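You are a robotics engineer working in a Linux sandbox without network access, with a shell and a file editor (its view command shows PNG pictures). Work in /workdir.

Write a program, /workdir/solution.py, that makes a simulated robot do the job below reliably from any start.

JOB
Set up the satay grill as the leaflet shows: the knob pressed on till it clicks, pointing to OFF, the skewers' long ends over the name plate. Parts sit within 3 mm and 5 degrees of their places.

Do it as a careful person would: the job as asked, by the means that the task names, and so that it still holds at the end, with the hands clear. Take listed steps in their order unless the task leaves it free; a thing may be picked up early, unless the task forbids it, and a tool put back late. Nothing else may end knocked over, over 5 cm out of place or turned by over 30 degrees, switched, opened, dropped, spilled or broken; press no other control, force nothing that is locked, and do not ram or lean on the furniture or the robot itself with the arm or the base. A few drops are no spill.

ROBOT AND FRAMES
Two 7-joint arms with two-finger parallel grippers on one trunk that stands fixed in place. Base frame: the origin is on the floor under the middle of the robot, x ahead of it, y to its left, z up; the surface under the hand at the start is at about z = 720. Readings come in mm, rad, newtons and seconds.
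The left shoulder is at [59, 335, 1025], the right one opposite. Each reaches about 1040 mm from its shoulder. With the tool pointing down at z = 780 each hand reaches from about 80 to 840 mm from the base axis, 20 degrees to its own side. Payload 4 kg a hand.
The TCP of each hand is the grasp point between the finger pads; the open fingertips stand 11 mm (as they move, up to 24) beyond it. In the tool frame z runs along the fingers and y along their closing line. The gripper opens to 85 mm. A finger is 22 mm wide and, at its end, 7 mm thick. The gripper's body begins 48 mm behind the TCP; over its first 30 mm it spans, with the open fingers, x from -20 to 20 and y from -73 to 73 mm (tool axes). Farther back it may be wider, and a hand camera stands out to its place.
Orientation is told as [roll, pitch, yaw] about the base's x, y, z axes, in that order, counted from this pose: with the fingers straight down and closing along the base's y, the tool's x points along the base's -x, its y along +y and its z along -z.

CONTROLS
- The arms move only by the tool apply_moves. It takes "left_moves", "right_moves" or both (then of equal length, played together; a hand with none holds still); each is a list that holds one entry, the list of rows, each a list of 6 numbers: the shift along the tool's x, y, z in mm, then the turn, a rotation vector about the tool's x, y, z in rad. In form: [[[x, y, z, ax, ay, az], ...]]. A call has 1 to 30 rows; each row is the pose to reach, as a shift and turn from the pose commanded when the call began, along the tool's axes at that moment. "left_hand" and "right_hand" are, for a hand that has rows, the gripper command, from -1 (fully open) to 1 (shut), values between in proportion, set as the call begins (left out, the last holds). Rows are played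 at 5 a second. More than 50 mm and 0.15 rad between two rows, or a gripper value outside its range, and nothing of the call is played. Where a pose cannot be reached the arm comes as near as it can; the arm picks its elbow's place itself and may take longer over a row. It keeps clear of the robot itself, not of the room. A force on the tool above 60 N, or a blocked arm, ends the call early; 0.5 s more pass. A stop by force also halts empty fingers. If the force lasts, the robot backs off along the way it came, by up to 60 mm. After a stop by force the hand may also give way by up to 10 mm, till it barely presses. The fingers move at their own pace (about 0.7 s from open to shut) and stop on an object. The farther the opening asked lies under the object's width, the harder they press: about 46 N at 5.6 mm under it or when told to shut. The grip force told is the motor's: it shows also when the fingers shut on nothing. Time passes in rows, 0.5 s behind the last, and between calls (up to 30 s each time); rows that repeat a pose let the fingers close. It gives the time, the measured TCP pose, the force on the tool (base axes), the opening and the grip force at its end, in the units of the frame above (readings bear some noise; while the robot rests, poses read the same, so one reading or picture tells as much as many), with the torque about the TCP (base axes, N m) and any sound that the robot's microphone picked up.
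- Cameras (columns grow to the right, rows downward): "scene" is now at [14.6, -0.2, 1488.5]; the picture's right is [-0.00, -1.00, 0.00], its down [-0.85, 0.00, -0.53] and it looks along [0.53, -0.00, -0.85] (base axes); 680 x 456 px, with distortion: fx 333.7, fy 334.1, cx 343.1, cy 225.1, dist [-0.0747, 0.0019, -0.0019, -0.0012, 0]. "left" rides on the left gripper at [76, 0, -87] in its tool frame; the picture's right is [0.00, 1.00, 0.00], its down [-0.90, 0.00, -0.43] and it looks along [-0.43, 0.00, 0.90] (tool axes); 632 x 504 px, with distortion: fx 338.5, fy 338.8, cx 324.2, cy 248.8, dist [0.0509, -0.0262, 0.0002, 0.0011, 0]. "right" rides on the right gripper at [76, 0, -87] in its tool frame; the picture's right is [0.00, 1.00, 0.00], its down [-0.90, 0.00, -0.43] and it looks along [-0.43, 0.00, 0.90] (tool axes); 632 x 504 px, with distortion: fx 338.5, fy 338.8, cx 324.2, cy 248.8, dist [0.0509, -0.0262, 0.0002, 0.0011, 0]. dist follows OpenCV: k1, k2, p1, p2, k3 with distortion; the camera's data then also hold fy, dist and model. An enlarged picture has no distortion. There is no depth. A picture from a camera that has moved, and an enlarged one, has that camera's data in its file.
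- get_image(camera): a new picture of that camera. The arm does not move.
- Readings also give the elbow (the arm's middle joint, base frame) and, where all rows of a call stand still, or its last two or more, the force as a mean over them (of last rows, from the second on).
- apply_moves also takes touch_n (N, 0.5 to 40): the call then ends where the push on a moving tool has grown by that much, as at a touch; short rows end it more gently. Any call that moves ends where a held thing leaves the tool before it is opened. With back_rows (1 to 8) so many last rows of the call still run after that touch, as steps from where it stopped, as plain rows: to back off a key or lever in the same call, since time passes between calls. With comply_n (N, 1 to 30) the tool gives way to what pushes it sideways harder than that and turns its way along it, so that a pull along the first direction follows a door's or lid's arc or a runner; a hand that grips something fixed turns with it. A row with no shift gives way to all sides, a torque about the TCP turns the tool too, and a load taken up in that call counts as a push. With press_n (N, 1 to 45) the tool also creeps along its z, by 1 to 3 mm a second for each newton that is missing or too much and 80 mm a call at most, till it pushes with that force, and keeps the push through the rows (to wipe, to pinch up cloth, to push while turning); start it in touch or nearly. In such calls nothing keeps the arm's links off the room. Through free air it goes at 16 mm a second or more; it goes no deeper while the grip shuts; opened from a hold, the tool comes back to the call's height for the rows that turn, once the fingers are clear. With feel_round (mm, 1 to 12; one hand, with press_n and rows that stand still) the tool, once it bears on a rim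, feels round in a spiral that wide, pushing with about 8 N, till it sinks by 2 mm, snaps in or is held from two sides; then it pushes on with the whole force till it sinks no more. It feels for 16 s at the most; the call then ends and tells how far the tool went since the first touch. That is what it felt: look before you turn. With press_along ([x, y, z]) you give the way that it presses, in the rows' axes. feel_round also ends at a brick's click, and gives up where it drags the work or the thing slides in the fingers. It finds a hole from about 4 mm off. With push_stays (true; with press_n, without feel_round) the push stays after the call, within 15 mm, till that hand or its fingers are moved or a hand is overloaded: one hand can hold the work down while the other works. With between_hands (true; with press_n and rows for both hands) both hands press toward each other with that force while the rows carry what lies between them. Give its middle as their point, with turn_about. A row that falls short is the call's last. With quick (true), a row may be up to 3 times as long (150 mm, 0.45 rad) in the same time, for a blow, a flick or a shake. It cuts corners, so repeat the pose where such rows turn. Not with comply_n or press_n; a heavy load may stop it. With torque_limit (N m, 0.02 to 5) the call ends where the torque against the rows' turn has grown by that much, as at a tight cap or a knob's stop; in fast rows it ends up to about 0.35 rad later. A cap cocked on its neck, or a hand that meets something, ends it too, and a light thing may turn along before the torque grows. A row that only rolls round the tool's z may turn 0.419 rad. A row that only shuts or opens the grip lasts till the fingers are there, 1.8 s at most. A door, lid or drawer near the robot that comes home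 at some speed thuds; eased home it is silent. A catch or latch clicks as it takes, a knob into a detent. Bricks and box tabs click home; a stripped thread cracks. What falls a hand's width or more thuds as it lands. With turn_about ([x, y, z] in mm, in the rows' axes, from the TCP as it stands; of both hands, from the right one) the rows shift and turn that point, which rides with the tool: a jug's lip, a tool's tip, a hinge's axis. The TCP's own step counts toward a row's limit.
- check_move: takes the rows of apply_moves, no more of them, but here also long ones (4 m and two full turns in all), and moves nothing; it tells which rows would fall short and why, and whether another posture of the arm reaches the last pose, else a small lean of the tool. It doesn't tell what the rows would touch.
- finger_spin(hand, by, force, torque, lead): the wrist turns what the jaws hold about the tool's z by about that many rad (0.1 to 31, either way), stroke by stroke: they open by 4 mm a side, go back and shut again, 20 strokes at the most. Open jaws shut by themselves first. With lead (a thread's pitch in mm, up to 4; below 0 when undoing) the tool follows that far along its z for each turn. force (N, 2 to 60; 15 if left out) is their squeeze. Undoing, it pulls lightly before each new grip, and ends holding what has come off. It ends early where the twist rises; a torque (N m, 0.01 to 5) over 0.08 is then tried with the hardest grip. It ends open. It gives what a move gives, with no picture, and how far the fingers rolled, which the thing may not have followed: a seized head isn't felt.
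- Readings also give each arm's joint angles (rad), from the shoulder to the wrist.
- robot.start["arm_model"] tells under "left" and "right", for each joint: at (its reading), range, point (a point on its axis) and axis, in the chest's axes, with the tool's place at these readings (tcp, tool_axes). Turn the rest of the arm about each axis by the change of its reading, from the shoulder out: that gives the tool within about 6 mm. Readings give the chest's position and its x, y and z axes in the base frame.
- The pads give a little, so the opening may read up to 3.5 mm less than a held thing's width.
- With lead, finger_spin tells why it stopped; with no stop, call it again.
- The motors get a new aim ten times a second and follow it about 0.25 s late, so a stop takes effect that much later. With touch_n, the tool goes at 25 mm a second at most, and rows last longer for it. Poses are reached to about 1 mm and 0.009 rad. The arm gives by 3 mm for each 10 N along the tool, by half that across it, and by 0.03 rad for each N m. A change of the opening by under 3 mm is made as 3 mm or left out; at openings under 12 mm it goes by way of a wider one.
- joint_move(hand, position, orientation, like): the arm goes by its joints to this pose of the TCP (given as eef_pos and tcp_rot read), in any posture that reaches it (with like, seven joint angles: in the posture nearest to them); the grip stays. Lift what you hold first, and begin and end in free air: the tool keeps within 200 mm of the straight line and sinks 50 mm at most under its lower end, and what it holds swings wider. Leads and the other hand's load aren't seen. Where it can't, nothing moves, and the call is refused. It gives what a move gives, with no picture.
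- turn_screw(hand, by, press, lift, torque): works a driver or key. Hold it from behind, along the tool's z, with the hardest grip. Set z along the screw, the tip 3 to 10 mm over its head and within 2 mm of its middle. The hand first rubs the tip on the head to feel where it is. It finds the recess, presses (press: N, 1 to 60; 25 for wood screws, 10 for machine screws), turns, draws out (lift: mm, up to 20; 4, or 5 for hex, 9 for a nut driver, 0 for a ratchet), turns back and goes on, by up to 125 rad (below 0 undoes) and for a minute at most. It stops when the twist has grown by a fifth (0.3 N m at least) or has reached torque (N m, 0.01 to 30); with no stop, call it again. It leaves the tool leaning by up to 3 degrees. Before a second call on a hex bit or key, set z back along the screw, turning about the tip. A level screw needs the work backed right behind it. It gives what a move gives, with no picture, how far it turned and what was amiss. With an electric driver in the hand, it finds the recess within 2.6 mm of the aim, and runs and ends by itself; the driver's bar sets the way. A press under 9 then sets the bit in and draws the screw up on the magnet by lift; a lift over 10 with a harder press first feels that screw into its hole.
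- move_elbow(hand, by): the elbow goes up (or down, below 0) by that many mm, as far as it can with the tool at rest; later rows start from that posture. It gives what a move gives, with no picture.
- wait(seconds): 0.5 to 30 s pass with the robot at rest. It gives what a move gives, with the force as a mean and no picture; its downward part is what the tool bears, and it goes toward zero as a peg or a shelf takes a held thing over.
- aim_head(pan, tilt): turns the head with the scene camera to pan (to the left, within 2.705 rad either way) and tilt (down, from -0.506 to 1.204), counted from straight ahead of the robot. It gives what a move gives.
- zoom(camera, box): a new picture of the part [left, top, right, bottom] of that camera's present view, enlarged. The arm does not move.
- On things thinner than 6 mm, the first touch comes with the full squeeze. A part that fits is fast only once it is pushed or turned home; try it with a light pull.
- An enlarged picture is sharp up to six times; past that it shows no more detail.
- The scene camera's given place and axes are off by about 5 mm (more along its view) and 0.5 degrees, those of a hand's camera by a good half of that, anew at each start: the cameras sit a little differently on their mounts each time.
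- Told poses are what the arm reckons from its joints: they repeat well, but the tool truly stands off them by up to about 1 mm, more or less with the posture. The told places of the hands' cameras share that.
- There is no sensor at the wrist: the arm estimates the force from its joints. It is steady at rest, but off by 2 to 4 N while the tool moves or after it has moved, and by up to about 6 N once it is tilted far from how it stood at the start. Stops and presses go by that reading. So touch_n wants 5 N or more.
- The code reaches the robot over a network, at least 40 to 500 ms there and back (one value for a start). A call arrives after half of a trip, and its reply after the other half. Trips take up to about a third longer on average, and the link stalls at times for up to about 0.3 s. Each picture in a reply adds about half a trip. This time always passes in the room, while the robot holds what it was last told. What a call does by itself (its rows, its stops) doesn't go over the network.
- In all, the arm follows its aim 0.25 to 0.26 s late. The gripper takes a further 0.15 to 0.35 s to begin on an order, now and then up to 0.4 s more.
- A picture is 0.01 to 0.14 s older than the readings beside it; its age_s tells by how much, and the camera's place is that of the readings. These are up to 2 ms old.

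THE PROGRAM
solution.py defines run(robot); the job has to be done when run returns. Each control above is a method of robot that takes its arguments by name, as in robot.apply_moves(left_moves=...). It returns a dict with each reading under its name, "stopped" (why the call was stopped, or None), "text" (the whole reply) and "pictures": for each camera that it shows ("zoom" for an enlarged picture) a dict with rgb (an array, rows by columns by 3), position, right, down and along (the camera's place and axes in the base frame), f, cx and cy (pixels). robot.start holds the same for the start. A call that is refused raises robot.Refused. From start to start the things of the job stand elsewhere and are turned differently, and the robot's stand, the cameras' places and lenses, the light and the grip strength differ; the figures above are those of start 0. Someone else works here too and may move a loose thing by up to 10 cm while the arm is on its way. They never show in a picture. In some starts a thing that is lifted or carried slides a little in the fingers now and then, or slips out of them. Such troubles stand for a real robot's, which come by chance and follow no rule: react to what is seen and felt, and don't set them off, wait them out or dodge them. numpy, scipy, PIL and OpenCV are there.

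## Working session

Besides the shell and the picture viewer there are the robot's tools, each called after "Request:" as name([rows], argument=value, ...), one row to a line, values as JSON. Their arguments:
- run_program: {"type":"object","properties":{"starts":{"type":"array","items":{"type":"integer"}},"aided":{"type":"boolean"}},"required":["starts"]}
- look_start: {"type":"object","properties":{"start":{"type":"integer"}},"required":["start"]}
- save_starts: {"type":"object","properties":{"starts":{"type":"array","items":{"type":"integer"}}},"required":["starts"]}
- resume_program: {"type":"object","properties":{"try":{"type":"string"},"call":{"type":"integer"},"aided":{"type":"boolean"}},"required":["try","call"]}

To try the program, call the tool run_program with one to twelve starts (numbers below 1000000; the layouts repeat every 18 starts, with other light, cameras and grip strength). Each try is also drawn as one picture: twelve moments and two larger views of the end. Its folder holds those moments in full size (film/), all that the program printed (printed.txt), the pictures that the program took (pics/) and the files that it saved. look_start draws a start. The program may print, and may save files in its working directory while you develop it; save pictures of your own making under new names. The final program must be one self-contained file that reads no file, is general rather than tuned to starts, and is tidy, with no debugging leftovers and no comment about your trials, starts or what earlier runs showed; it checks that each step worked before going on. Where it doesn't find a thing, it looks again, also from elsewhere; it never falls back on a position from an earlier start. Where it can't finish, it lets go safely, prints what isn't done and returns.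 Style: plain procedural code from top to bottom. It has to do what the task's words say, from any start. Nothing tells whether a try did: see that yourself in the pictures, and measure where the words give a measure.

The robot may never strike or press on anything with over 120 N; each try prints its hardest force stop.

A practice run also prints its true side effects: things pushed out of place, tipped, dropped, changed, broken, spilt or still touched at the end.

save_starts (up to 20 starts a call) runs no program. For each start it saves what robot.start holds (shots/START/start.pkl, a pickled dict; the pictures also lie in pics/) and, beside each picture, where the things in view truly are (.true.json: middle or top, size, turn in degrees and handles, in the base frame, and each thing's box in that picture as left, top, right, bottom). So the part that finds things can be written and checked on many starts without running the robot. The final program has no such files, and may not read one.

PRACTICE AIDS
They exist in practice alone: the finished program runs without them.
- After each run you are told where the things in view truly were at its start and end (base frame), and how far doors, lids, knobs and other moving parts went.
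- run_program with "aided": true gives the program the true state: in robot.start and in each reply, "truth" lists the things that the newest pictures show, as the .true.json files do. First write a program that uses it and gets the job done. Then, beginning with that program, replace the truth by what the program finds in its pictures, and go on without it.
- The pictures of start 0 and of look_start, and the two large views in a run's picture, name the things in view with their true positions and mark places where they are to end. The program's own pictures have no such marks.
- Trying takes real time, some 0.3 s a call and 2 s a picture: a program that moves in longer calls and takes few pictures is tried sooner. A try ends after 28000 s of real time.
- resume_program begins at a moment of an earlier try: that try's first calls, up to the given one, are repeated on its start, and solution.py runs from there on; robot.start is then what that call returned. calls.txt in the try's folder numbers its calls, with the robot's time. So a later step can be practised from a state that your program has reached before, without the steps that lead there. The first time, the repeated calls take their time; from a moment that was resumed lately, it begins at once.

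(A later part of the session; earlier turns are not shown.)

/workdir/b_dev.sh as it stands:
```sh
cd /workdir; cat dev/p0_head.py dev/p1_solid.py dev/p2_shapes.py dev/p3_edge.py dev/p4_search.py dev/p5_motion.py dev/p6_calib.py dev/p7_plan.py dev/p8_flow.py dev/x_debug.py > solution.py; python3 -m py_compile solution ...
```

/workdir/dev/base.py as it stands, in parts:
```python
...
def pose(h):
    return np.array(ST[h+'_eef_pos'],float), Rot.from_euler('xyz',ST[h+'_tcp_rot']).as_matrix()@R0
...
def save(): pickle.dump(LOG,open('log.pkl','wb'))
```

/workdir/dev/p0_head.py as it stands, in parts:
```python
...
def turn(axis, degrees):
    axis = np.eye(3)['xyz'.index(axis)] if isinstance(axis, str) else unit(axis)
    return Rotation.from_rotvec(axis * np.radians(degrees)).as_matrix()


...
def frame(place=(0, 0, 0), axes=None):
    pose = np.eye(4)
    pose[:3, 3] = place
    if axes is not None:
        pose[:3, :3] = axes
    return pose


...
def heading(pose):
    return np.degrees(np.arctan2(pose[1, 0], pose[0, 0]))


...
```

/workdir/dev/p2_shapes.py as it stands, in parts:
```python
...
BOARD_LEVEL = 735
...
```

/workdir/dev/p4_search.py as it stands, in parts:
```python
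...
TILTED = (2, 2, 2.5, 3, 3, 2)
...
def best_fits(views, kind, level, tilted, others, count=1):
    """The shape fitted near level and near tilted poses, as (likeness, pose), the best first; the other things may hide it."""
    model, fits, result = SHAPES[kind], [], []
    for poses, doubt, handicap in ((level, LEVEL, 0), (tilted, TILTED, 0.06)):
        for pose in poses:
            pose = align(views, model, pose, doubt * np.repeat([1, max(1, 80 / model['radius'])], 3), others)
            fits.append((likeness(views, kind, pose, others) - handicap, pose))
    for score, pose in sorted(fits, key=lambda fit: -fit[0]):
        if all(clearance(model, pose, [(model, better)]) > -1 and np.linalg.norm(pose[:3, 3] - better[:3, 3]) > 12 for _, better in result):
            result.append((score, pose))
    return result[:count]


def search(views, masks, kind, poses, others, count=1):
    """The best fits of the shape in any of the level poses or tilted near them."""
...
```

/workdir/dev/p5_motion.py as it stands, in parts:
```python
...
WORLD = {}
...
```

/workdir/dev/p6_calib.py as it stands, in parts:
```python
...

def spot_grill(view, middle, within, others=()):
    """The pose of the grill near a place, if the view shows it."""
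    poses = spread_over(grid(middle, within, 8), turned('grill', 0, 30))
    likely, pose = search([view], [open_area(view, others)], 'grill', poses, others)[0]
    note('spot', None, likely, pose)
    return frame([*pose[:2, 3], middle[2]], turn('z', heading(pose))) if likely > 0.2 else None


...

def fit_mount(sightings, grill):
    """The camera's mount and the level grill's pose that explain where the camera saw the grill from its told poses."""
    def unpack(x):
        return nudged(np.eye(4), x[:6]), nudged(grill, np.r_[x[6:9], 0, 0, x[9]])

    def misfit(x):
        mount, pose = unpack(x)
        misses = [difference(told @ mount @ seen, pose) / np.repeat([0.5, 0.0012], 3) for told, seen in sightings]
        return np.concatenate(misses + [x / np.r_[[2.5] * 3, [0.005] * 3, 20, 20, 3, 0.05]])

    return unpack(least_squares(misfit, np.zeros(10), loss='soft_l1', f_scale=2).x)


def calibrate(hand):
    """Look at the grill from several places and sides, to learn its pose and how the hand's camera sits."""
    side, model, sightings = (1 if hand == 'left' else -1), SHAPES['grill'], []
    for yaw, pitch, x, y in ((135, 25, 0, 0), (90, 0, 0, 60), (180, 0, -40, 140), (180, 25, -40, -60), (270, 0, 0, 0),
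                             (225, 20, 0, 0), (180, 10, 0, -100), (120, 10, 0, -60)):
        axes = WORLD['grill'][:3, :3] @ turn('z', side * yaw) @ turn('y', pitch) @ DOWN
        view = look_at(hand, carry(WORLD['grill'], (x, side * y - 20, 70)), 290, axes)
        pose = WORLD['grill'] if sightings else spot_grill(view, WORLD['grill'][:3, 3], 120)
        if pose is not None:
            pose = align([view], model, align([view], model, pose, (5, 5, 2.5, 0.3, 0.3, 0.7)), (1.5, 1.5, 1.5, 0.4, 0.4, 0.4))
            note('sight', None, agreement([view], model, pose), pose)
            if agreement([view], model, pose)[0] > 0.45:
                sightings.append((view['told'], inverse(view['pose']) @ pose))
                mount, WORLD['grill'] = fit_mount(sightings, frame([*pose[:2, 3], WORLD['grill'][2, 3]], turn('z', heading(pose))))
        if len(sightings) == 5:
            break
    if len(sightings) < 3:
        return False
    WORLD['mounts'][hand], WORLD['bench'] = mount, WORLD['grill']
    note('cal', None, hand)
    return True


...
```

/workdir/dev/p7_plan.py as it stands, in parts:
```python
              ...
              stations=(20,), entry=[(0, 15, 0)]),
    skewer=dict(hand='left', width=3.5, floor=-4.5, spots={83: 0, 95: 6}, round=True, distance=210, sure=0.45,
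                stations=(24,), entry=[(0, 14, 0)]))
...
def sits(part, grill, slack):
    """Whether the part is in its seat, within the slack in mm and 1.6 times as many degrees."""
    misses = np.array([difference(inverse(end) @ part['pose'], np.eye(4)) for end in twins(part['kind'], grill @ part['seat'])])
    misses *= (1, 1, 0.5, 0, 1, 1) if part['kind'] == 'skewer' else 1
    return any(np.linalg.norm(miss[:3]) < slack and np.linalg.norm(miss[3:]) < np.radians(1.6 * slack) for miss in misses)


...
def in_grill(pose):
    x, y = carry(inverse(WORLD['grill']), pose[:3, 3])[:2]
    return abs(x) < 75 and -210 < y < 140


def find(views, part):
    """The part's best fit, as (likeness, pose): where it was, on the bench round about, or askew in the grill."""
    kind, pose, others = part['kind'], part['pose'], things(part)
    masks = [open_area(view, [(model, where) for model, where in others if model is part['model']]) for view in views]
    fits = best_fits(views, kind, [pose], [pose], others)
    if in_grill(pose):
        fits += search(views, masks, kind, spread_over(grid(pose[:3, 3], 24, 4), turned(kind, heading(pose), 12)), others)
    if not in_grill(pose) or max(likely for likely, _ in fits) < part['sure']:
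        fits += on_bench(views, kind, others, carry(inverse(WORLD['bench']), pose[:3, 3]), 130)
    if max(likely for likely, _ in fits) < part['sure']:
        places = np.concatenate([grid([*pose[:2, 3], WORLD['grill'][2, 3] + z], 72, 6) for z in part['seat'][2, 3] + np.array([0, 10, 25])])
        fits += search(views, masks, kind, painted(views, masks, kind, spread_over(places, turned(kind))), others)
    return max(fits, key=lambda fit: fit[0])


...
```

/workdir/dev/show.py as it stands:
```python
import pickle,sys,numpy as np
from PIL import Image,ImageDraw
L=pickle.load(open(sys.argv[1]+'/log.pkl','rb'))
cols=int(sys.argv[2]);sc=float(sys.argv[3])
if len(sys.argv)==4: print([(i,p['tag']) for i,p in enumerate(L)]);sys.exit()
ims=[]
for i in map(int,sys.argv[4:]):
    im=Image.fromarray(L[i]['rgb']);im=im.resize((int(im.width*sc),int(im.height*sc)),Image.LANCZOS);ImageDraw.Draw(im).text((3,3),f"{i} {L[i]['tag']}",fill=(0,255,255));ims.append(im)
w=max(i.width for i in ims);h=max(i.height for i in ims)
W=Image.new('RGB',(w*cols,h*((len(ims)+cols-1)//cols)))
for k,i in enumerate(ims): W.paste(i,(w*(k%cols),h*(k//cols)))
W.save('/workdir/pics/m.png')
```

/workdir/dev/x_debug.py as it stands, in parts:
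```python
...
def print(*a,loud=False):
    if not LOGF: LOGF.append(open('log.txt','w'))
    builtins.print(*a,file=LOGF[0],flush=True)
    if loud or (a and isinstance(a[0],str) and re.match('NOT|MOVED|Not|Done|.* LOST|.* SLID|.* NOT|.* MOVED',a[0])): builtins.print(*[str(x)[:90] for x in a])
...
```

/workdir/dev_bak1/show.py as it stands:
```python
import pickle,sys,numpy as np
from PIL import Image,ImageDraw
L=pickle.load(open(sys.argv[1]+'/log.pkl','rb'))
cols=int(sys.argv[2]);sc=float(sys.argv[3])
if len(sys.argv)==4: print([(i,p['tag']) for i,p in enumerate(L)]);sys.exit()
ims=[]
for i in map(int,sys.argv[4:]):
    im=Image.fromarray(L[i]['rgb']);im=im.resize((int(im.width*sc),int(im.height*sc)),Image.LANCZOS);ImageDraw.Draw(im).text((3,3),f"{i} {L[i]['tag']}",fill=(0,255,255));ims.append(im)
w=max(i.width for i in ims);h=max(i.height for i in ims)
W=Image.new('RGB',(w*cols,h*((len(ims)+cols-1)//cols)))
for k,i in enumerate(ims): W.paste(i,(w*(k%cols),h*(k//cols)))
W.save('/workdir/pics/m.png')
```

View /workdir/runs/012_start18/film.png

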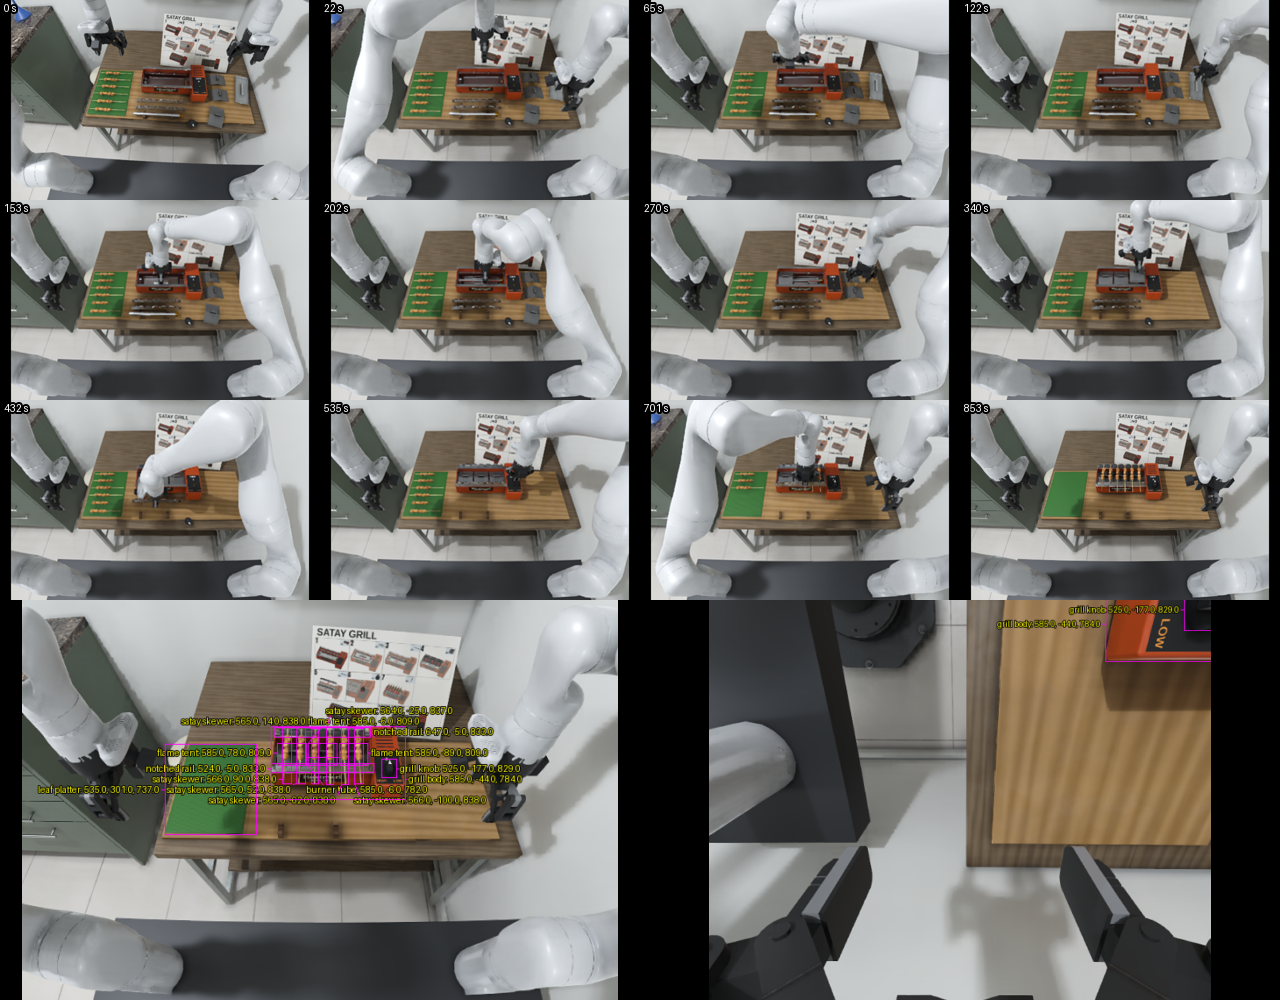

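```bash
cd /workdir; ls runs pics | tr '\n' ' ' | cut -c1-1500; for d in runs/00[1-3]*; do echo $d; [ -f $d/log.pkl ] && python3 dev/show.py $d 1 1 | cut -c1-700; done
```

```text
pics: all0.png all1.png m.png m2.png s_010_start0.png s_010_start13.png s_010_start14.png s_010_start17.png s_010_start22.png s_010_start26.png s_010_start6.png s_010_start7.png s_011_start18.png s_011_start24.png s_011_start25.png  runs: 002_start0 003_start2 004_start0 005_start0 006_start5 007_start5 008_start5 009_start1 009_start2 009_start3 009_start5 010_start0 010_start13 010_start14 010_start17 010_start22 010_start26 010_start6 010_start7 011_start18 011_start24 011_start25 012_start14 012_start18 012_start24 012_start25 
runs/002_start0
runs/003_start2
```

```bash
cd /workdir; ls runs/002_start0 runs/002_start0/pics runs/003_start2/pics runs/004_start0 | tr '\n' ' ' | cut -c1-1800; python3 - <<'E'
import glob
from PIL import Image,ImageDraw
fs=sorted(glob.glob('/workdir/runs/002_start0/pics/*.png'))[:24]
W=Image.new('RGB',(6*250,4*200))
for k,f in enumerate(fs):
    im=Image.open(f).convert('RGB');im.thumbnail((250,200));ImageDraw.Draw(im).text((2,2),f[-14:],fill=(0,255,255));W.paste(im,(k%6*250,k//6*200))
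W.save('/workdir/pics/m.png')
E
```

```text
runs/002_start0: calls.txt film film.png pics printed.txt solution.py  runs/002_start0/pics: 000_left.json 000_left.png 000_right.json 000_right.png 000_scene.json 000_scene.png 002_zoom.json 002_zoom.png 003_zoom.json 003_zoom.png 004_zoom.json 004_zoom.png 005_zoom.json 005_zoom.png 006_zoom.json 006_zoom.png 007_zoom.json 007_zoom.png 008_zoom.json 008_zoom.png 009_zoom.json 009_zoom.png 011_zoom.json 011_zoom.png 012_zoom.json 012_zoom.png 013_zoom.json 013_zoom.png  runs/003_start2/pics: 000_left.json 000_left.png 000_right.json 000_right.png 000_scene.json 000_scene.png  runs/004_start0: calls.txt film film.png log.pkl pics printed.txt solution.py 
```

View /workdir/pics/m.png

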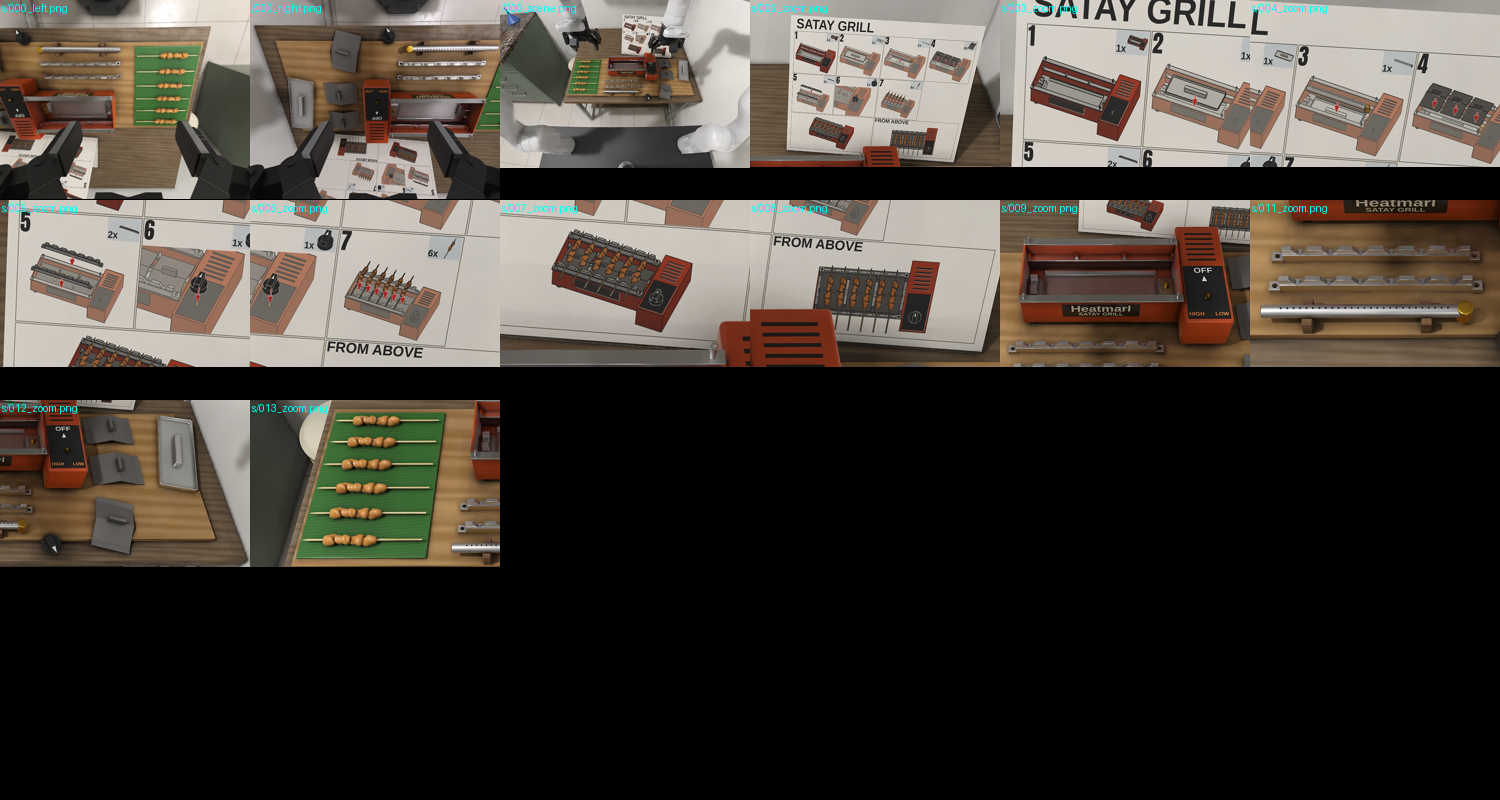

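```bash
cd /workdir; for d in 004_start0 005_start0; do python3 dev/show.py runs/$d 1 1 | cut -c1-900; done; python3 - <<'E'
from PIL import Image
im=Image.open('/workdir/runs/002_start0/pics/008_zoom.png');print(im.size)
w,h=im.size;im.crop((int(w*.2),int(h*.3),int(w*.8),int(h*.85))).resize((int(w*.6*3),int(h*.55*3)),Image.LANCZOS).save('/workdir/pics/m.png')
E
```

```text
[(0, 'g0'), (1, 'g0z'), (2, 'g0z'), (3, 'g0z'), (4, 'g1'), (5, 'g1z'), (6, 'g1z'), (7, 'g2'), (8, 'g2z'), (9, 'g2z'), (10, 'g3'), (11, 'g4'), (12, 'g4z'), (13, 'g4z'), (14, 'g5'), (15, 'g5z'), (16, 'g5z'), (17, 'g6'), (18, 'g6z'), (19, 'g7'), (20, 'g8'), (21, 'g8z'), (22, 'g8z'), (23, 'g9'), (24, 'g10'), (25, 'g10z'), (26, 'r0'), (27, 'r0z'), (28, 'r0z'), (29, 'r1'), (30, 'r1z'), (31, 'r1z'), (32, 'r2'), (33, 'r2z'), (34, 'r2z'), (35, 'r3'), (36, 'r3z'), (37, 'r3z'), (38, 'r4'), (39, 'r4z'), (40, 'r4z'), (41, 'k0'), (42, 'k0z'), (43, 'k0z'), (44, 'k1'), (45, 'k1z'), (46, 'k1z'), (47, 't0'), (48, 't0z'), (49, 't0z'), (50, 't1'), (51, 't1z'), (52, 't1z'), (53, 't2'), (54, 't2z'), (55, 't2z'), (56, 'w85'), (57, 'w60'), (58, 'w40'), (59, 'w30'), (60, 'w20'), (61, 'w10'), (62, 'w0'), (63, 's0'), (64, 's0z'), (65, 's0'), (66, 's0z'), (67, 's90'), (68, 's90z'), (69, 's180'), (70, 's180z')]
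[(0, '-90 14'), (1, '-90 26'), (2, '-135 26'), (3, '-180 26'), (4, '-270 14'), (5, '-270 85')]
(680, 455)
```

View /workdir/pics/m.png

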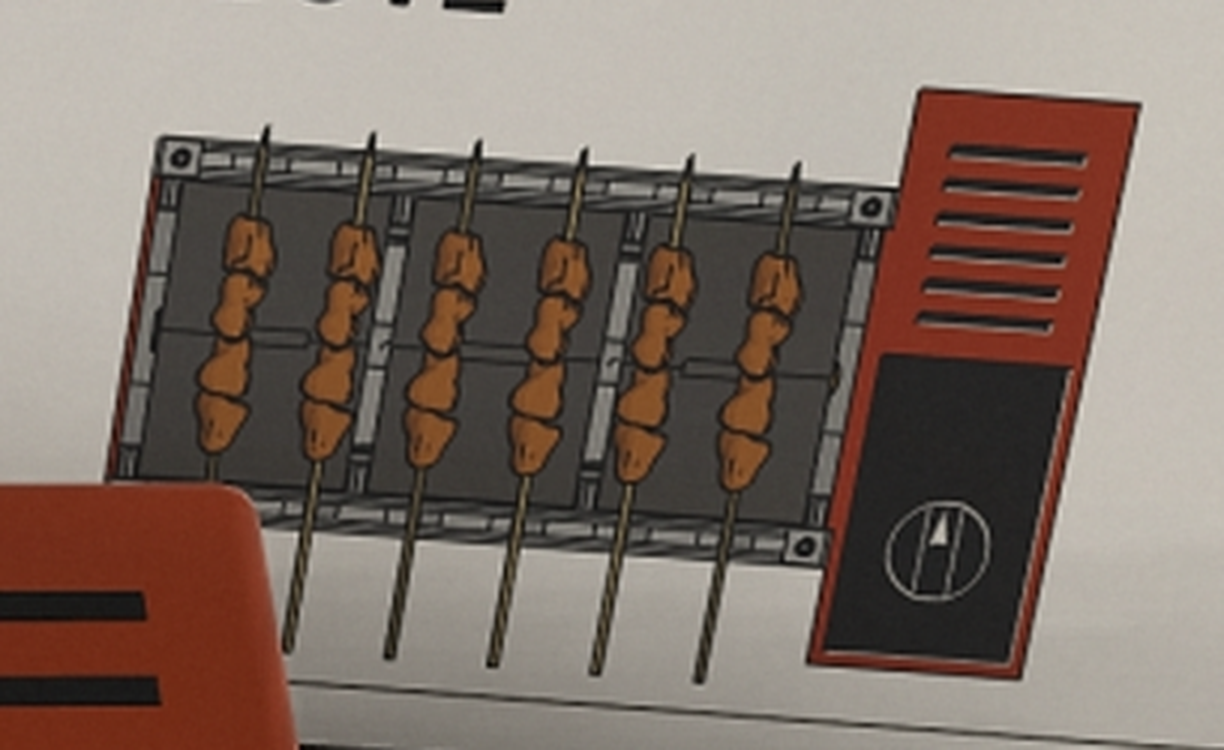

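```bash
cd /workdir; python3 - <<'E'
import cv2,numpy as np
np.set_printoptions(suppress=True,precision=1,linewidth=200)
P=np.float32([(181,159),(871,207),(805,547),(920,88),(1141,104),(1021,680),(808,662),(937,552)])
Q=np.float32([(62,124.1),(62,-124.1),(-62,-124.1),(104.5,-133.5),(104.5,-210.8),(-104.5,-210.8),(-104.5,-133.5),(-60,-172.2)])
H=cv2.findHomography(P,Q,0)[0];f=lambda p:cv2.perspectiveTransform(np.float32(p)[None],H)[0]
print((f(P)-Q).T);print(f([(699,683),(595,675),(492,667),(389,660),(288,654)]).T);print(f([(798,162),(691,155),(585,148),(478,140),(373,133),(268,125)]).T)
E
```

```text
[[-0.1  0.   0.1  0.2 -0.2 -0.2  0.2 -0. ]
 [ 0.  -0.3 -0.2  0.1  0.  -0.2  0.1  0.5]]
[[-115.5 -115.6 -115.7 -116.2 -117. ]
 [ -95.5  -57.2  -19.    19.2   56.9]]
[[ 76.   75.9  75.8  76.   75.9  76.2]
 [-95.8 -57.7 -19.9  18.6  56.5  94.6]]
```

```bash
cd /workdir; python3 - <<'E'
s=open('dev/p6_calib.py').read()
s=s.replace('''def fit_mount(sightings, grill):
    """The camera's mount and the level grill's pose that explain where the camera saw the grill from its told poses."""
''','''def fit_mount(sightings, grill, height_doubt):
    """The camera's mount and the level grill's pose that explain where the camera saw the grill from its told poses."""
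''').replace("20, 20, 3, 0.05]","20, 20, height_doubt, 0.05]")
s=s.replace("return frame([*pose[:2, 3], middle[2]], turn('z', heading(pose))) if likely > 0.2 else None","return levelled(pose, middle[2]) if likely > 0.2 else None")
s=s.replace('''def spot_grill(''','''def levelled(pose, height):
    return frame([*pose[:2, 3], height], turn('z', heading(pose)))


def spot_grill(''')
s=s.replace("fit_mount(sightings, frame([*pose[:2, 3], WORLD['grill'][2, 3]], turn('z', heading(pose))))","fit_mount(sightings, levelled(pose, WORLD['grill'][2, 3]), 3)")
s=s.replace('''    WORLD['mounts'][hand], WORLD['bench'] = mount''','''    if abs(WORLD['grill'][2, 3] - BOARD_LEVEL) < 5:
        mount, WORLD['grill'] = fit_mount(sightings, levelled(WORLD['grill'], BOARD_LEVEL), 0.1)
    WORLD['mounts'][hand], WORLD['bench'] = mount''')
s=s.replace('''    """Look at the grill from several places and sides, to learn its pose and how the hand's camera sits."""''','''    """Look at the grill from several places and sides, to learn its pose and how the hand's camera sits.
    The pictures tell heights least well, so the table's given height counts where they bear it out."""''')
open('dev/p6_calib.py','w').write(s)
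s=open('dev/p7_plan.py').read()
s=s.replace("fits = best_fits(views, kind, [pose], [pose], others)","fits = best_fits(views, kind, [pose] if in_grill(pose) else [], [pose], others)").replace("floor=-4.5","floor=-6")
open('dev/p7_plan.py','w').write(s)
s=open('dev/p4_search.py').read()
s=s.replace("(tilted, TILTED, 0.06))","(tilted, TILTED, 0.15 if kind == 'skewer' else 0.06))")
open('dev/p4_search.py','w').write(s)
E
cat > dev/ev.py <<'E'
"paste-free check of a try: reads the truth lines saved from run_program output is not possible, so uses logs"
import sys,re,glob
for d in sorted(glob.glob('/workdir/runs/'+sys.argv[1]+'*')):
    L=open(d+'/log.txt').read().split('\n')
    f=[l for l in L if re.match(r'\w+ found',l)];h=[l for l in L if re.match(r'\w+ hover',l)]
    lo={}
    for l in f: k=l.split()[0];lo[k]=min(lo.get(k,9),float(l.split()[3]))
    hv=min(float(re.sub(r'\[[^]]*\]','',l).split()[4]) for l in h) if h else 0
    n=lambda p:sum(bool(re.search(p,l)) for l in L)
    print(d.split('/')[-1],'looks',len(f),'hovers',len(h),'downs',n(r'^\w+ down'),'jm',n('joint_move'),'surveys',n('survey.* liner'),'minhover',hv,' '.join(f'{k[0]}{v}' for k,v in lo.items()))
E
sh b_dev.sh; python3 dev/ev.py 012; ls runs/012_start18; cat runs/012_start18/printed.txt | cut -c1-300
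```

```text
012_start14 looks 31 hovers 14 downs 14 jm 5 surveys 1 minhover 0.87 l0.64 b0.53 t0.45 r0.41 k0.44 s0.5
012_start18 looks 31 hovers 15 downs 15 jm 31 surveys 1 minhover 0.57 l0.79 b0.44 t0.47 r0.37 k0.4 s0.59
012_start24 looks 35 hovers 21 downs 14 jm 32 surveys 1 minhover 0.91 l0.73 b0.53 t0.52 r0.41 k0.46 s0.55
012_start25 looks 31 hovers 16 downs 18 jm 27 surveys 1 minhover 0.91 l0.79 b0.55 t0.5 r0.47 k0.48 s0.45
calls.txt
film
film.png
log.pkl
log.txt
pics
printed.txt
solution.py
tent SLID 36 [-0.15  0.06 -4.21] [-0.02 -0.03 -0.02]
Done: the grill is set up as the leaflet shows.
```

Request:
run_program(starts=[37,38,39,40,41,44,45,46])

```text
start 37: the program ran to its end; ended at 802 s after 334 calls; force stops 0; side effects: none; picture: runs/013_start37/film.png
truly, at the start (base frame, mm): drip liner middle [606.0, -555.0, 744.0], turned -176.0 degrees; burner tube middle [489.0, -70.0, 756.0], turned -90.0 degrees; flame tent middle [525.0, -401.0, 751.0], turned 0.0 degrees; flame tent middle [635.0, -401.0, 751.0], turned 0.0 degrees; flame tent middle [745.0, -401.0, 751.0], turned 0.0 degrees; notched rail middle [576.0, -80.0, 748.0], turned -90.0 degrees; notched rail middle [533.0, -80.0, 748.0], turned -90.0 degrees; satay skewer middle [510.0, 200.0, 748.0], turned 0.0 degrees; satay skewer middle [560.0, 200.0, 748.0], turned 0.0 degrees; satay skewer middle [610.0, 200.0, 748.0], turned 0.0 degrees; satay skewer middle [660.0, 200.0, 748.0], turned 0.0 degrees; satay skewer middle [710.0, 200.0, 748.0], turned 0.0 degrees; satay skewer middle [760.0, 200.0, 748.0], turned 0.0 degrees; grill knob middle [479.0, -293.0, 749.0], turned 145.0 degrees; leaf platter middle [635.0, 201.0, 737.0], turned -90.0 degrees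; grill body middle [685.0, -144.0, 784.0], turned -90.0 degrees
truly, at the end (base frame, mm): drip liner middle [686.0, -106.0, 764.0], turned -90.0 degrees; burner tube middle [685.0, -105.0, 782.0], turned -90.0 degrees; flame tent middle [685.0, -21.0, 809.0], turned 90.0 degrees; flame tent middle [685.0, -106.0, 809.0], turned 90.0 degrees; flame tent middle [685.0, -189.0, 809.0], turned 90.0 degrees; notched rail middle [623.0, -105.0, 833.0], turned -90.0 degrees; notched rail middle [747.0, -106.0, 833.0], turned 90.0 degrees; satay skewer middle [666.0, -200.0, 838.0], turned -90.0 degrees; satay skewer middle [665.0, -163.0, 838.0], turned -90.0 degrees; satay skewer middle [665.0, -124.0, 838.0], turned -90.0 degrees; satay skewer middle [665.0, -87.0, 838.0], turned -90.0 degrees; satay skewer middle [666.0, -49.0, 838.0], turned -89.0 degrees; satay skewer middle [667.0, -11.0, 838.0], turned -90.0 degrees; grill knob middle [625.0, -277.0, 829.0], turned -90.0 degrees; grill body middle [685.0, -144.0, 784.0], turned -90.0 degrees; leaf platter middle [635.0, 201.0, 737.0], turned -90.0 degrees
liner SLID 19 [ 0.6   0.04 -5.61] [ 0.02 -0.    0.  ]
tent NOT lifted #38
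Done: the grill is set up as the leaflet shows.

start 38: the program ran to its end; ended at 811 s after 318 calls; force stops 0; side effects: none; picture: runs/013_start38/film.png
truly, at the start (base frame, mm): drip liner middle [585.0, -525.0, 744.0], turned 0.0 degrees; burner tube middle [439.0, -70.0, 756.0], turned -90.0 degrees; flame tent middle [448.0, -375.0, 751.0], turned 5.0 degrees; flame tent middle [585.0, -401.0, 751.0], turned 0.0 degrees; flame tent middle [695.0, -401.0, 751.0], turned 0.0 degrees; notched rail middle [526.0, -80.0, 748.0], turned -90.0 degrees; notched rail middle [483.0, -80.0, 748.0], turned -90.0 degrees; satay skewer middle [460.0, 200.0, 748.0], turned 0.0 degrees; satay skewer middle [510.0, 200.0, 748.0], turned 0.0 degrees; satay skewer middle [560.0, 200.0, 748.0], turned 0.0 degrees; satay skewer middle [610.0, 200.0, 748.0], turned 0.0 degrees; satay skewer middle [660.0, 200.0, 748.0], turned 0.0 degrees; satay skewer middle [710.0, 200.0, 748.0], turned 0.0 degrees; grill knob middle [727.0, -505.0, 749.0], turned 151.0 degrees; grill body middle [635.0, -144.0, 784.0], turned -90.0 degrees; leaf platter middle [585.0, 201.0, 737.0], turned -90.0 degrees
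truly, at the end (base frame, mm): drip liner middle [635.0, -106.0, 764.0], turned 90.0 degrees; burner tube middle [636.0, -106.0, 782.0], turned -90.0 degrees; flame tent middle [635.0, -21.0, 809.0], turned 90.0 degrees; flame tent middle [635.0, -105.0, 809.0], turned 90.0 degrees; flame tent middle [635.0, -189.0, 809.0], turned 90.0 degrees; notched rail middle [574.0, -106.0, 833.0], turned -90.0 degrees; notched rail middle [698.0, -105.0, 833.0], turned -90.0 degrees; satay skewer middle [615.0, -200.0, 838.0], turned -90.0 degrees; satay skewer middle [616.0, -162.0, 838.0], turned -90.0 degrees; satay skewer middle [616.0, -125.0, 838.0], turned -90.0 degrees; satay skewer middle [616.0, -86.0, 838.0], turned -90.0 degrees; satay skewer middle [616.0, -48.0, 838.0], turned -90.0 degrees; satay skewer middle [617.0, -10.0, 838.0], turned -90.0 degrees; grill knob middle [575.0, -277.0, 829.0], turned -90.0 degrees; grill body middle [635.0, -144.0, 784.0], turned -90.0 degrees; leaf platter middle [585.0, 201.0, 737.0], turned -90.0 degrees
tent SLID 30 [-0.02 -0.4  -3.64] [ 0.02  0.19 -0.04]
Done: the grill is set up as the leaflet shows.

start 39: the program ran to its end; ended at 778 s after 329 calls; force stops 0; side effects: none; picture: runs/013_start39/film.png
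truly, at the start (base frame, mm): drip liner middle [489.0, -425.0, 744.0], turned -3.0 degrees; burner tube middle [389.0, 30.0, 756.0], turned -90.0 degrees; flame tent middle [425.0, -301.0, 751.0], turned 0.0 degrees; flame tent middle [535.0, -301.0, 751.0], turned 0.0 degrees; flame tent middle [653.0, -413.0, 751.0], turned 164.0 degrees; notched rail middle [476.0, 20.0, 748.0], turned -90.0 degrees; notched rail middle [433.0, 20.0, 748.0], turned -90.0 degrees; satay skewer middle [410.0, 300.0, 748.0], turned 0.0 degrees; satay skewer middle [460.0, 300.0, 748.0], turned 0.0 degrees; satay skewer middle [510.0, 300.0, 748.0], turned 0.0 degrees; satay skewer middle [560.0, 300.0, 748.0], turned 0.0 degrees; satay skewer middle [610.0, 300.0, 748.0], turned 0.0 degrees; satay skewer middle [660.0, 300.0, 748.0], turned 0.0 degrees; grill knob middle [444.0, -156.0, 749.0], turned 165.0 degrees; grill body middle [585.0, -44.0, 784.0], turned -90.0 degrees; leaf platter middle [535.0, 301.0, 737.0], turned -90.0 degrees
truly, at the end (base frame, mm): drip liner middle [584.0, -5.0, 764.0], turned 90.0 degrees; burner tube middle [585.0, -6.0, 782.0], turned -90.0 degrees; flame tent middle [585.0, 78.0, 809.0], turned 90.0 degrees; flame tent middle [585.0, -5.0, 809.0], turned 90.0 degrees; flame tent middle [585.0, -89.0, 809.0], turned -90.0 degrees; notched rail middle [523.0, -5.0, 833.0], turned -90.0 degrees; notched rail middle [647.0, -5.0, 833.0], turned -90.0 degrees; satay skewer middle [566.0, -100.0, 837.0], turned -90.0 degrees; satay skewer middle [567.0, -63.0, 838.0], turned -90.0 degrees; satay skewer middle [565.0, -25.0, 837.0], turned -90.0 degrees; satay skewer middle [565.0, 14.0, 838.0], turned -90.0 degrees; satay skewer middle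 [566.0, 52.0, 838.0], turned -90.0 degrees; satay skewer middle [566.0, 90.0, 837.0], turned -90.0 degrees; grill knob middle [525.0, -177.0, 829.0], turned -91.0 degrees; leaf platter middle [535.0, 301.0, 737.0], turned -90.0 degrees; grill body middle [585.0, -44.0, 784.0], turned -90.0 degrees
liner NOT lifted #17
tent SLID 42 [-0.42 -0.19 -5.04] [ 0.    0.38 -0.02]
Done: the grill is set up as the leaflet shows.

start 40: the program ran to its end; ended at 775 s after 343 calls; force stops 0; side effects: none; picture: runs/013_start40/film.png
truly, at the start (base frame, mm): drip liner middle [518.0, -453.0, 744.0], turned -170.0 degrees; burner tube middle [389.0, 30.0, 756.0], turned -90.0 degrees; flame tent middle [425.0, -301.0, 751.0], turned 0.0 degrees; flame tent middle [535.0, -301.0, 751.0], turned 0.0 degrees; flame tent middle [645.0, -301.0, 751.0], turned 0.0 degrees; notched rail middle [476.0, 20.0, 748.0], turned -90.0 degrees; notched rail middle [433.0, 20.0, 748.0], turned -90.0 degrees; satay skewer middle [410.0, 300.0, 748.0], turned 0.0 degrees; satay skewer middle [460.0, 300.0, 748.0], turned 0.0 degrees; satay skewer middle [510.0, 300.0, 748.0], turned 0.0 degrees; satay skewer middle [560.0, 300.0, 748.0], turned 0.0 degrees; satay skewer middle [610.0, 300.0, 748.0], turned 0.0 degrees; satay skewer middle [660.0, 300.0, 748.0], turned 0.0 degrees; grill knob middle [425.0, -207.0, 749.0], turned -4.0 degrees; grill body middle [585.0, -44.0, 784.0], turned -90.0 degrees; grill board middle [535.0, -30.0, 739.0], turned -90.0 degrees
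truly, at the end (base frame, mm): drip liner middle [586.0, -6.0, 764.0], turned -90.0 degrees; burner tube middle [585.0, -6.0, 782.0], turned -90.0 degrees; flame tent middle [585.0, 78.0, 809.0], turned 90.0 degrees; flame tent middle [585.0, -6.0, 809.0], turned 90.0 degrees; flame tent middle [585.0, -90.0, 809.0], turned 90.0 degrees; notched rail middle [523.0, -5.0, 833.0], turned -90.0 degrees; notched rail middle [647.0, -5.0, 833.0], turned -90.0 degrees; satay skewer middle [565.0, -101.0, 838.0], turned -90.0 degrees; satay skewer middle [566.0, -62.0, 838.0], turned -90.0 degrees; satay skewer middle [566.0, -25.0, 837.0], turned -90.0 degrees; satay skewer middle [566.0, 14.0, 837.0], turned -90.0 degrees; satay skewer middle [566.0, 52.0, 837.0], turned -90.0 degrees; satay skewer middle [566.0, 89.0, 837.0], turned -90.0 degrees; grill knob middle [525.0, -177.0, 829.0], turned -90.0 degrees; leaf platter middle [535.0, 301.0, 737.0], turned -90.0 degrees; grill body middle [585.0, -44.0, 784.0], turned -90.0 degrees
Done: the grill is set up as the leaflet shows.

start 41: the program ran to its end; ended at 882 s after 346 calls; force stops 0; side effects: none; picture: runs/013_start41/film.png
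truly, at the start (base frame, mm): drip liner middle [535.0, -425.0, 744.0], turned 0.0 degrees; burner tube middle [389.0, 30.0, 756.0], turned -90.0 degrees; flame tent middle [425.0, -301.0, 751.0], turned 0.0 degrees; flame tent middle [535.0, -301.0, 751.0], turned 0.0 degrees; flame tent middle [645.0, -301.0, 751.0], turned 0.0 degrees; notched rail middle [476.0, 20.0, 748.0], turned -90.0 degrees; notched rail middle [433.0, 20.0, 748.0], turned -90.0 degrees; satay skewer middle [410.0, 300.0, 748.0], turned 0.0 degrees; satay skewer middle [460.0, 300.0, 748.0], turned 0.0 degrees; satay skewer middle [510.0, 300.0, 748.0], turned 0.0 degrees; satay skewer middle [560.0, 300.0, 748.0], turned 0.0 degrees; satay skewer middle [610.0, 300.0, 748.0], turned 0.0 degrees; satay skewer middle [660.0, 300.0, 748.0], turned 0.0 degrees; grill knob middle [372.0, -185.0, 749.0], turned -168.0 degrees; grill body middle [585.0, -44.0, 784.0], turned -90.0 degrees; grill board middle [535.0, -30.0, 739.0], turned -90.0 degrees
truly, at the end (base frame, mm): drip liner middle [585.0, -5.0, 764.0], turned 90.0 degrees; burner tube middle [585.0, -5.0, 782.0], turned -90.0 degrees; flame tent middle [585.0, 78.0, 809.0], turned 90.0 degrees; flame tent middle [585.0, -5.0, 809.0], turned 90.0 degrees; flame tent middle [585.0, -90.0, 809.0], turned 90.0 degrees; notched rail middle [523.0, -4.0, 833.0], turned -90.0 degrees; notched rail middle [647.0, -6.0, 833.0], turned -90.0 degrees; satay skewer middle [566.0, -99.0, 837.0], turned -90.0 degrees; satay skewer middle [565.0, -62.0, 837.0], turned -91.0 degrees; satay skewer middle [565.0, -23.0, 837.0], turned -91.0 degrees; satay skewer middle [565.0, 13.0, 837.0], turned -91.0 degrees; satay skewer middle [565.0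, 52.0, 838.0], turned -90.0 degrees; satay skewer middle [564.0, 90.0, 837.0], turned -90.0 degrees; grill knob middle [525.0, -177.0, 829.0], turned -90.0 degrees; leaf platter middle [535.0, 301.0, 737.0], turned -90.0 degrees; grill body middle [585.0, -44.0, 784.0], turned -90.0 degrees
tent MOVED at hover #28
tent MOVED or unsure 29 0.76 [ 18.77 -47.65   0.34] [-0.13 -0.    1.37]
Done: the grill is set up as the leaflet shows.

start 44: the program ran to its end; ended at 813 s after 342 calls; force stops 0; side effects: none; picture: runs/013_start44/film.png
truly, at the start (base frame, mm): drip liner middle [485.0, -425.0, 744.0], turned 0.0 degrees; burner tube middle [339.0, 30.0, 756.0], turned -90.0 degrees; flame tent middle [375.0, -301.0, 751.0], turned 0.0 degrees; flame tent middle [485.0, -301.0, 751.0], turned 0.0 degrees; flame tent middle [595.0, -301.0, 751.0], turned 0.0 degrees; notched rail middle [426.0, 20.0, 748.0], turned -90.0 degrees; notched rail middle [383.0, 20.0, 748.0], turned -90.0 degrees; satay skewer middle [360.0, 300.0, 748.0], turned 0.0 degrees; satay skewer middle [410.0, 300.0, 748.0], turned 0.0 degrees; satay skewer middle [460.0, 300.0, 748.0], turned 0.0 degrees; satay skewer middle [510.0, 300.0, 748.0], turned 0.0 degrees; satay skewer middle [560.0, 300.0, 748.0], turned 0.0 degrees; satay skewer middle [610.0, 300.0, 748.0], turned 0.0 degrees; grill knob middle [392.0, -190.0, 749.0], turned -102.0 degrees; grill body middle [535.0, -44.0, 784.0], turned -90.0 degrees; leaf platter middle [485.0, 301.0, 737.0], turned -90.0 degrees
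truly, at the end (base frame, mm): drip liner middle [535.0, -6.0, 764.0], turned 90.0 degrees; burner tube middle [535.0, -5.0, 782.0], turned -90.0 degrees; flame tent middle [535.0, 78.0, 809.0], turned 90.0 degrees; flame tent middle [535.0, -5.0, 809.0], turned 90.0 degrees; flame tent middle [534.0, -90.0, 809.0], turned 90.0 degrees; notched rail middle [473.0, -4.0, 833.0], turned -90.0 degrees; notched rail middle [596.0, -5.0, 833.0], turned -90.0 degrees; satay skewer middle [515.0, -99.0, 838.0], turned -91.0 degrees; satay skewer middle [516.0, -61.0, 838.0], turned -91.0 degrees; satay skewer middle [515.0, -23.0, 837.0], turned -91.0 degrees; satay skewer middle [517.0, 15.0, 837.0], turned -90.0 degrees; satay skewer middle [515.0, 52.0, 837.0], turned -90.0 degrees; satay skewer middle [516.0, 90.0, 838.0], turned -90.0 degrees; grill knob middle [475.0, -177.0, 829.0], turned -90.0 degrees; leaf platter middle [485.0, 301.0, 737.0], turned -90.0 degrees; grill body middle [535.0, -44.0, 784.0], turned -90.0 degrees
Done: the grill is set up as the leaflet shows.

start 45: the program ran to its end; ended at 721 s after 249 calls; force stops 0; side effects: none; picture: runs/013_start45/film.png
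truly, at the start (base frame, mm): drip liner middle [490.0, -516.0, 744.0], turned -9.0 degrees; burner tube middle [339.0, -20.0, 756.0], turned -90.0 degrees; flame tent middle [348.0, -356.0, 751.0], turned 130.0 degrees; flame tent middle [485.0, -351.0, 751.0], turned 0.0 degrees; flame tent middle [595.0, -351.0, 751.0], turned 0.0 degrees; notched rail middle [426.0, -30.0, 748.0], turned -90.0 degrees; notched rail middle [383.0, -30.0, 748.0], turned -90.0 degrees; satay skewer middle [360.0, 250.0, 748.0], turned 0.0 degrees; satay skewer middle [410.0, 250.0, 748.0], turned 0.0 degrees; satay skewer middle [460.0, 250.0, 748.0], turned 0.0 degrees; satay skewer middle [510.0, 250.0, 748.0], turned 0.0 degrees; satay skewer middle [560.0, 250.0, 748.0], turned 0.0 degrees; satay skewer middle [610.0, 250.0, 748.0], turned 0.0 degrees; grill knob middle [332.0, -194.0, 749.0], turned 26.0 degrees; grill body middle [535.0, -94.0, 784.0], turned -90.0 degrees; leaf platter middle [485.0, 251.0, 737.0], turned -90.0 degrees
truly, at the end (base frame, mm): drip liner middle [534.0, -55.0, 764.0], turned 90.0 degrees; burner tube middle [534.0, -55.0, 782.0], turned -90.0 degrees; flame tent middle [534.0, 29.0, 809.0], turned -90.0 degrees; flame tent middle [534.0, -54.0, 809.0], turned 90.0 degrees; flame tent middle [535.0, -139.0, 809.0], turned 90.0 degrees; notched rail middle [403.0, -31.0, 740.0], turned -90.0 degrees; notched rail middle [596.0, -55.0, 833.0], turned -90.0 degrees; satay skewer middle [360.0, 250.0, 748.0], turned 0.0 degrees; satay skewer middle [410.0, 250.0, 748.0], turned 0.0 degrees; satay skewer middle [460.0, 250.0, 748.0], turned 0.0 degrees; satay skewer middle [510.0, 250.0, 748.0], turned 0.0 degrees; satay skewer middle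 [560.0, 250.0, 748.0], turned 0.0 degrees; satay skewer middle [610.0, 250.0, 748.0], turned 0.0 degrees; grill knob middle [332.0, -194.0, 749.0], turned 26.0 degrees; leaf platter middle [485.0, 251.0, 737.0], turned -90.0 degrees; grill body middle [535.0, -94.0, 784.0], turned -90.0 degrees
tent NOT lifted #28
tent SLID 32 [ 0.19  0.66 -8.33] [ 0.04  0.72 -0.06]
rail MOVED or unsure 52 0.23 [ 12.6   39.08 103.1 ] [  -0.17  -25.02 -178.05]
rail MOVED or unsure 53 0.16 [-10.83 -33.58 -25.5 ] [   0.07   -0.05 -179.91]
rail MOVED or unsure 54 0.15 [-43.32 -36.71 -24.65] [   0.01    0.05 -179.97]
rail MOVED or unsure 61 0.18 [-0.02 -1.48 -0.42] [-7.2  -0.56  0.75]
rail MOVED or unsure 62 0.23 [-62.96  -1.08   6.68] [-33.55   4.67   1.38]
rail MOVED or unsure 63 0.25 [-65.1   73.75  97.44] [-7.7   0.42 79.76]
Not done: a rail could not be fitted. Still to fit: rail, knob, skewer, skewer, skewer, skewer, skewer, skewer

start 46: the program ran to its end; ended at 369 s after 170 calls; force stops 0; side effects: none; picture: runs/013_start46/film.png
truly, at the start (base frame, mm): drip liner middle [585.0, -525.0, 744.0], turned 0.0 degrees; burner tube middle [439.0, -70.0, 756.0], turned -90.0 degrees; flame tent middle [466.0, -412.0, 751.0], turned -62.0 degrees; flame tent middle [585.0, -401.0, 751.0], turned 0.0 degrees; flame tent middle [695.0, -401.0, 751.0], turned 0.0 degrees; notched rail middle [526.0, -80.0, 748.0], turned -90.0 degrees; notched rail middle [483.0, -80.0, 748.0], turned -90.0 degrees; satay skewer middle [460.0, 200.0, 748.0], turned 0.0 degrees; satay skewer middle [510.0, 200.0, 748.0], turned 0.0 degrees; satay skewer middle [560.0, 200.0, 748.0], turned 0.0 degrees; satay skewer middle [610.0, 200.0, 748.0], turned 0.0 degrees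; satay skewer middle [660.0, 200.0, 748.0], turned 0.0 degrees; satay skewer middle [710.0, 200.0, 748.0], turned 0.0 degrees; grill knob middle [445.0, -254.0, 749.0], turned 66.0 degrees; leaf platter middle [585.0, 201.0, 737.0], turned -90.0 degrees; grill body middle [635.0, -144.0, 784.0], turned -90.0 degrees
truly, at the end (base frame, mm): drip liner middle [635.0, -106.0, 764.0], turned 90.0 degrees; burner tube middle [635.0, -106.0, 782.0], turned -90.0 degrees; flame tent middle [466.0, -413.0, 751.0], turned -63.0 degrees; flame tent middle [585.0, -401.0, 751.0], turned 0.0 degrees; flame tent middle [695.0, -401.0, 751.0], turned 0.0 degrees; notched rail middle [526.0, -80.0, 748.0], turned -90.0 degrees; notched rail middle [483.0, -80.0, 748.0], turned -90.0 degrees; satay skewer middle [460.0, 200.0, 748.0], turned 0.0 degrees; satay skewer middle [510.0, 200.0, 748.0], turned 0.0 degrees; satay skewer middle [560.0, 200.0, 748.0], turned 0.0 degrees; satay skewer middle [610.0, 200.0, 748.0], turned 0.0 degrees; satay skewer middle [660.0, 200.0, 748.0], turned 0.0 degrees; satay skewer middle [710.0, 200.0, 748.0], turned 0.0 degrees; grill knob middle [445.0, -254.0, 749.0], turned 66.0 degrees; grill body middle [635.0, -144.0, 784.0], turned -90.0 degrees; leaf platter middle [585.0, 201.0, 737.0], turned -90.0 degrees
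Not done: the robot refused a move (row 1 steps farther than a row can; nothing moved). St tent, tent, tent, rail, rail, knob, skewer, skewer, skewer, skewer, skewer, skewer
```

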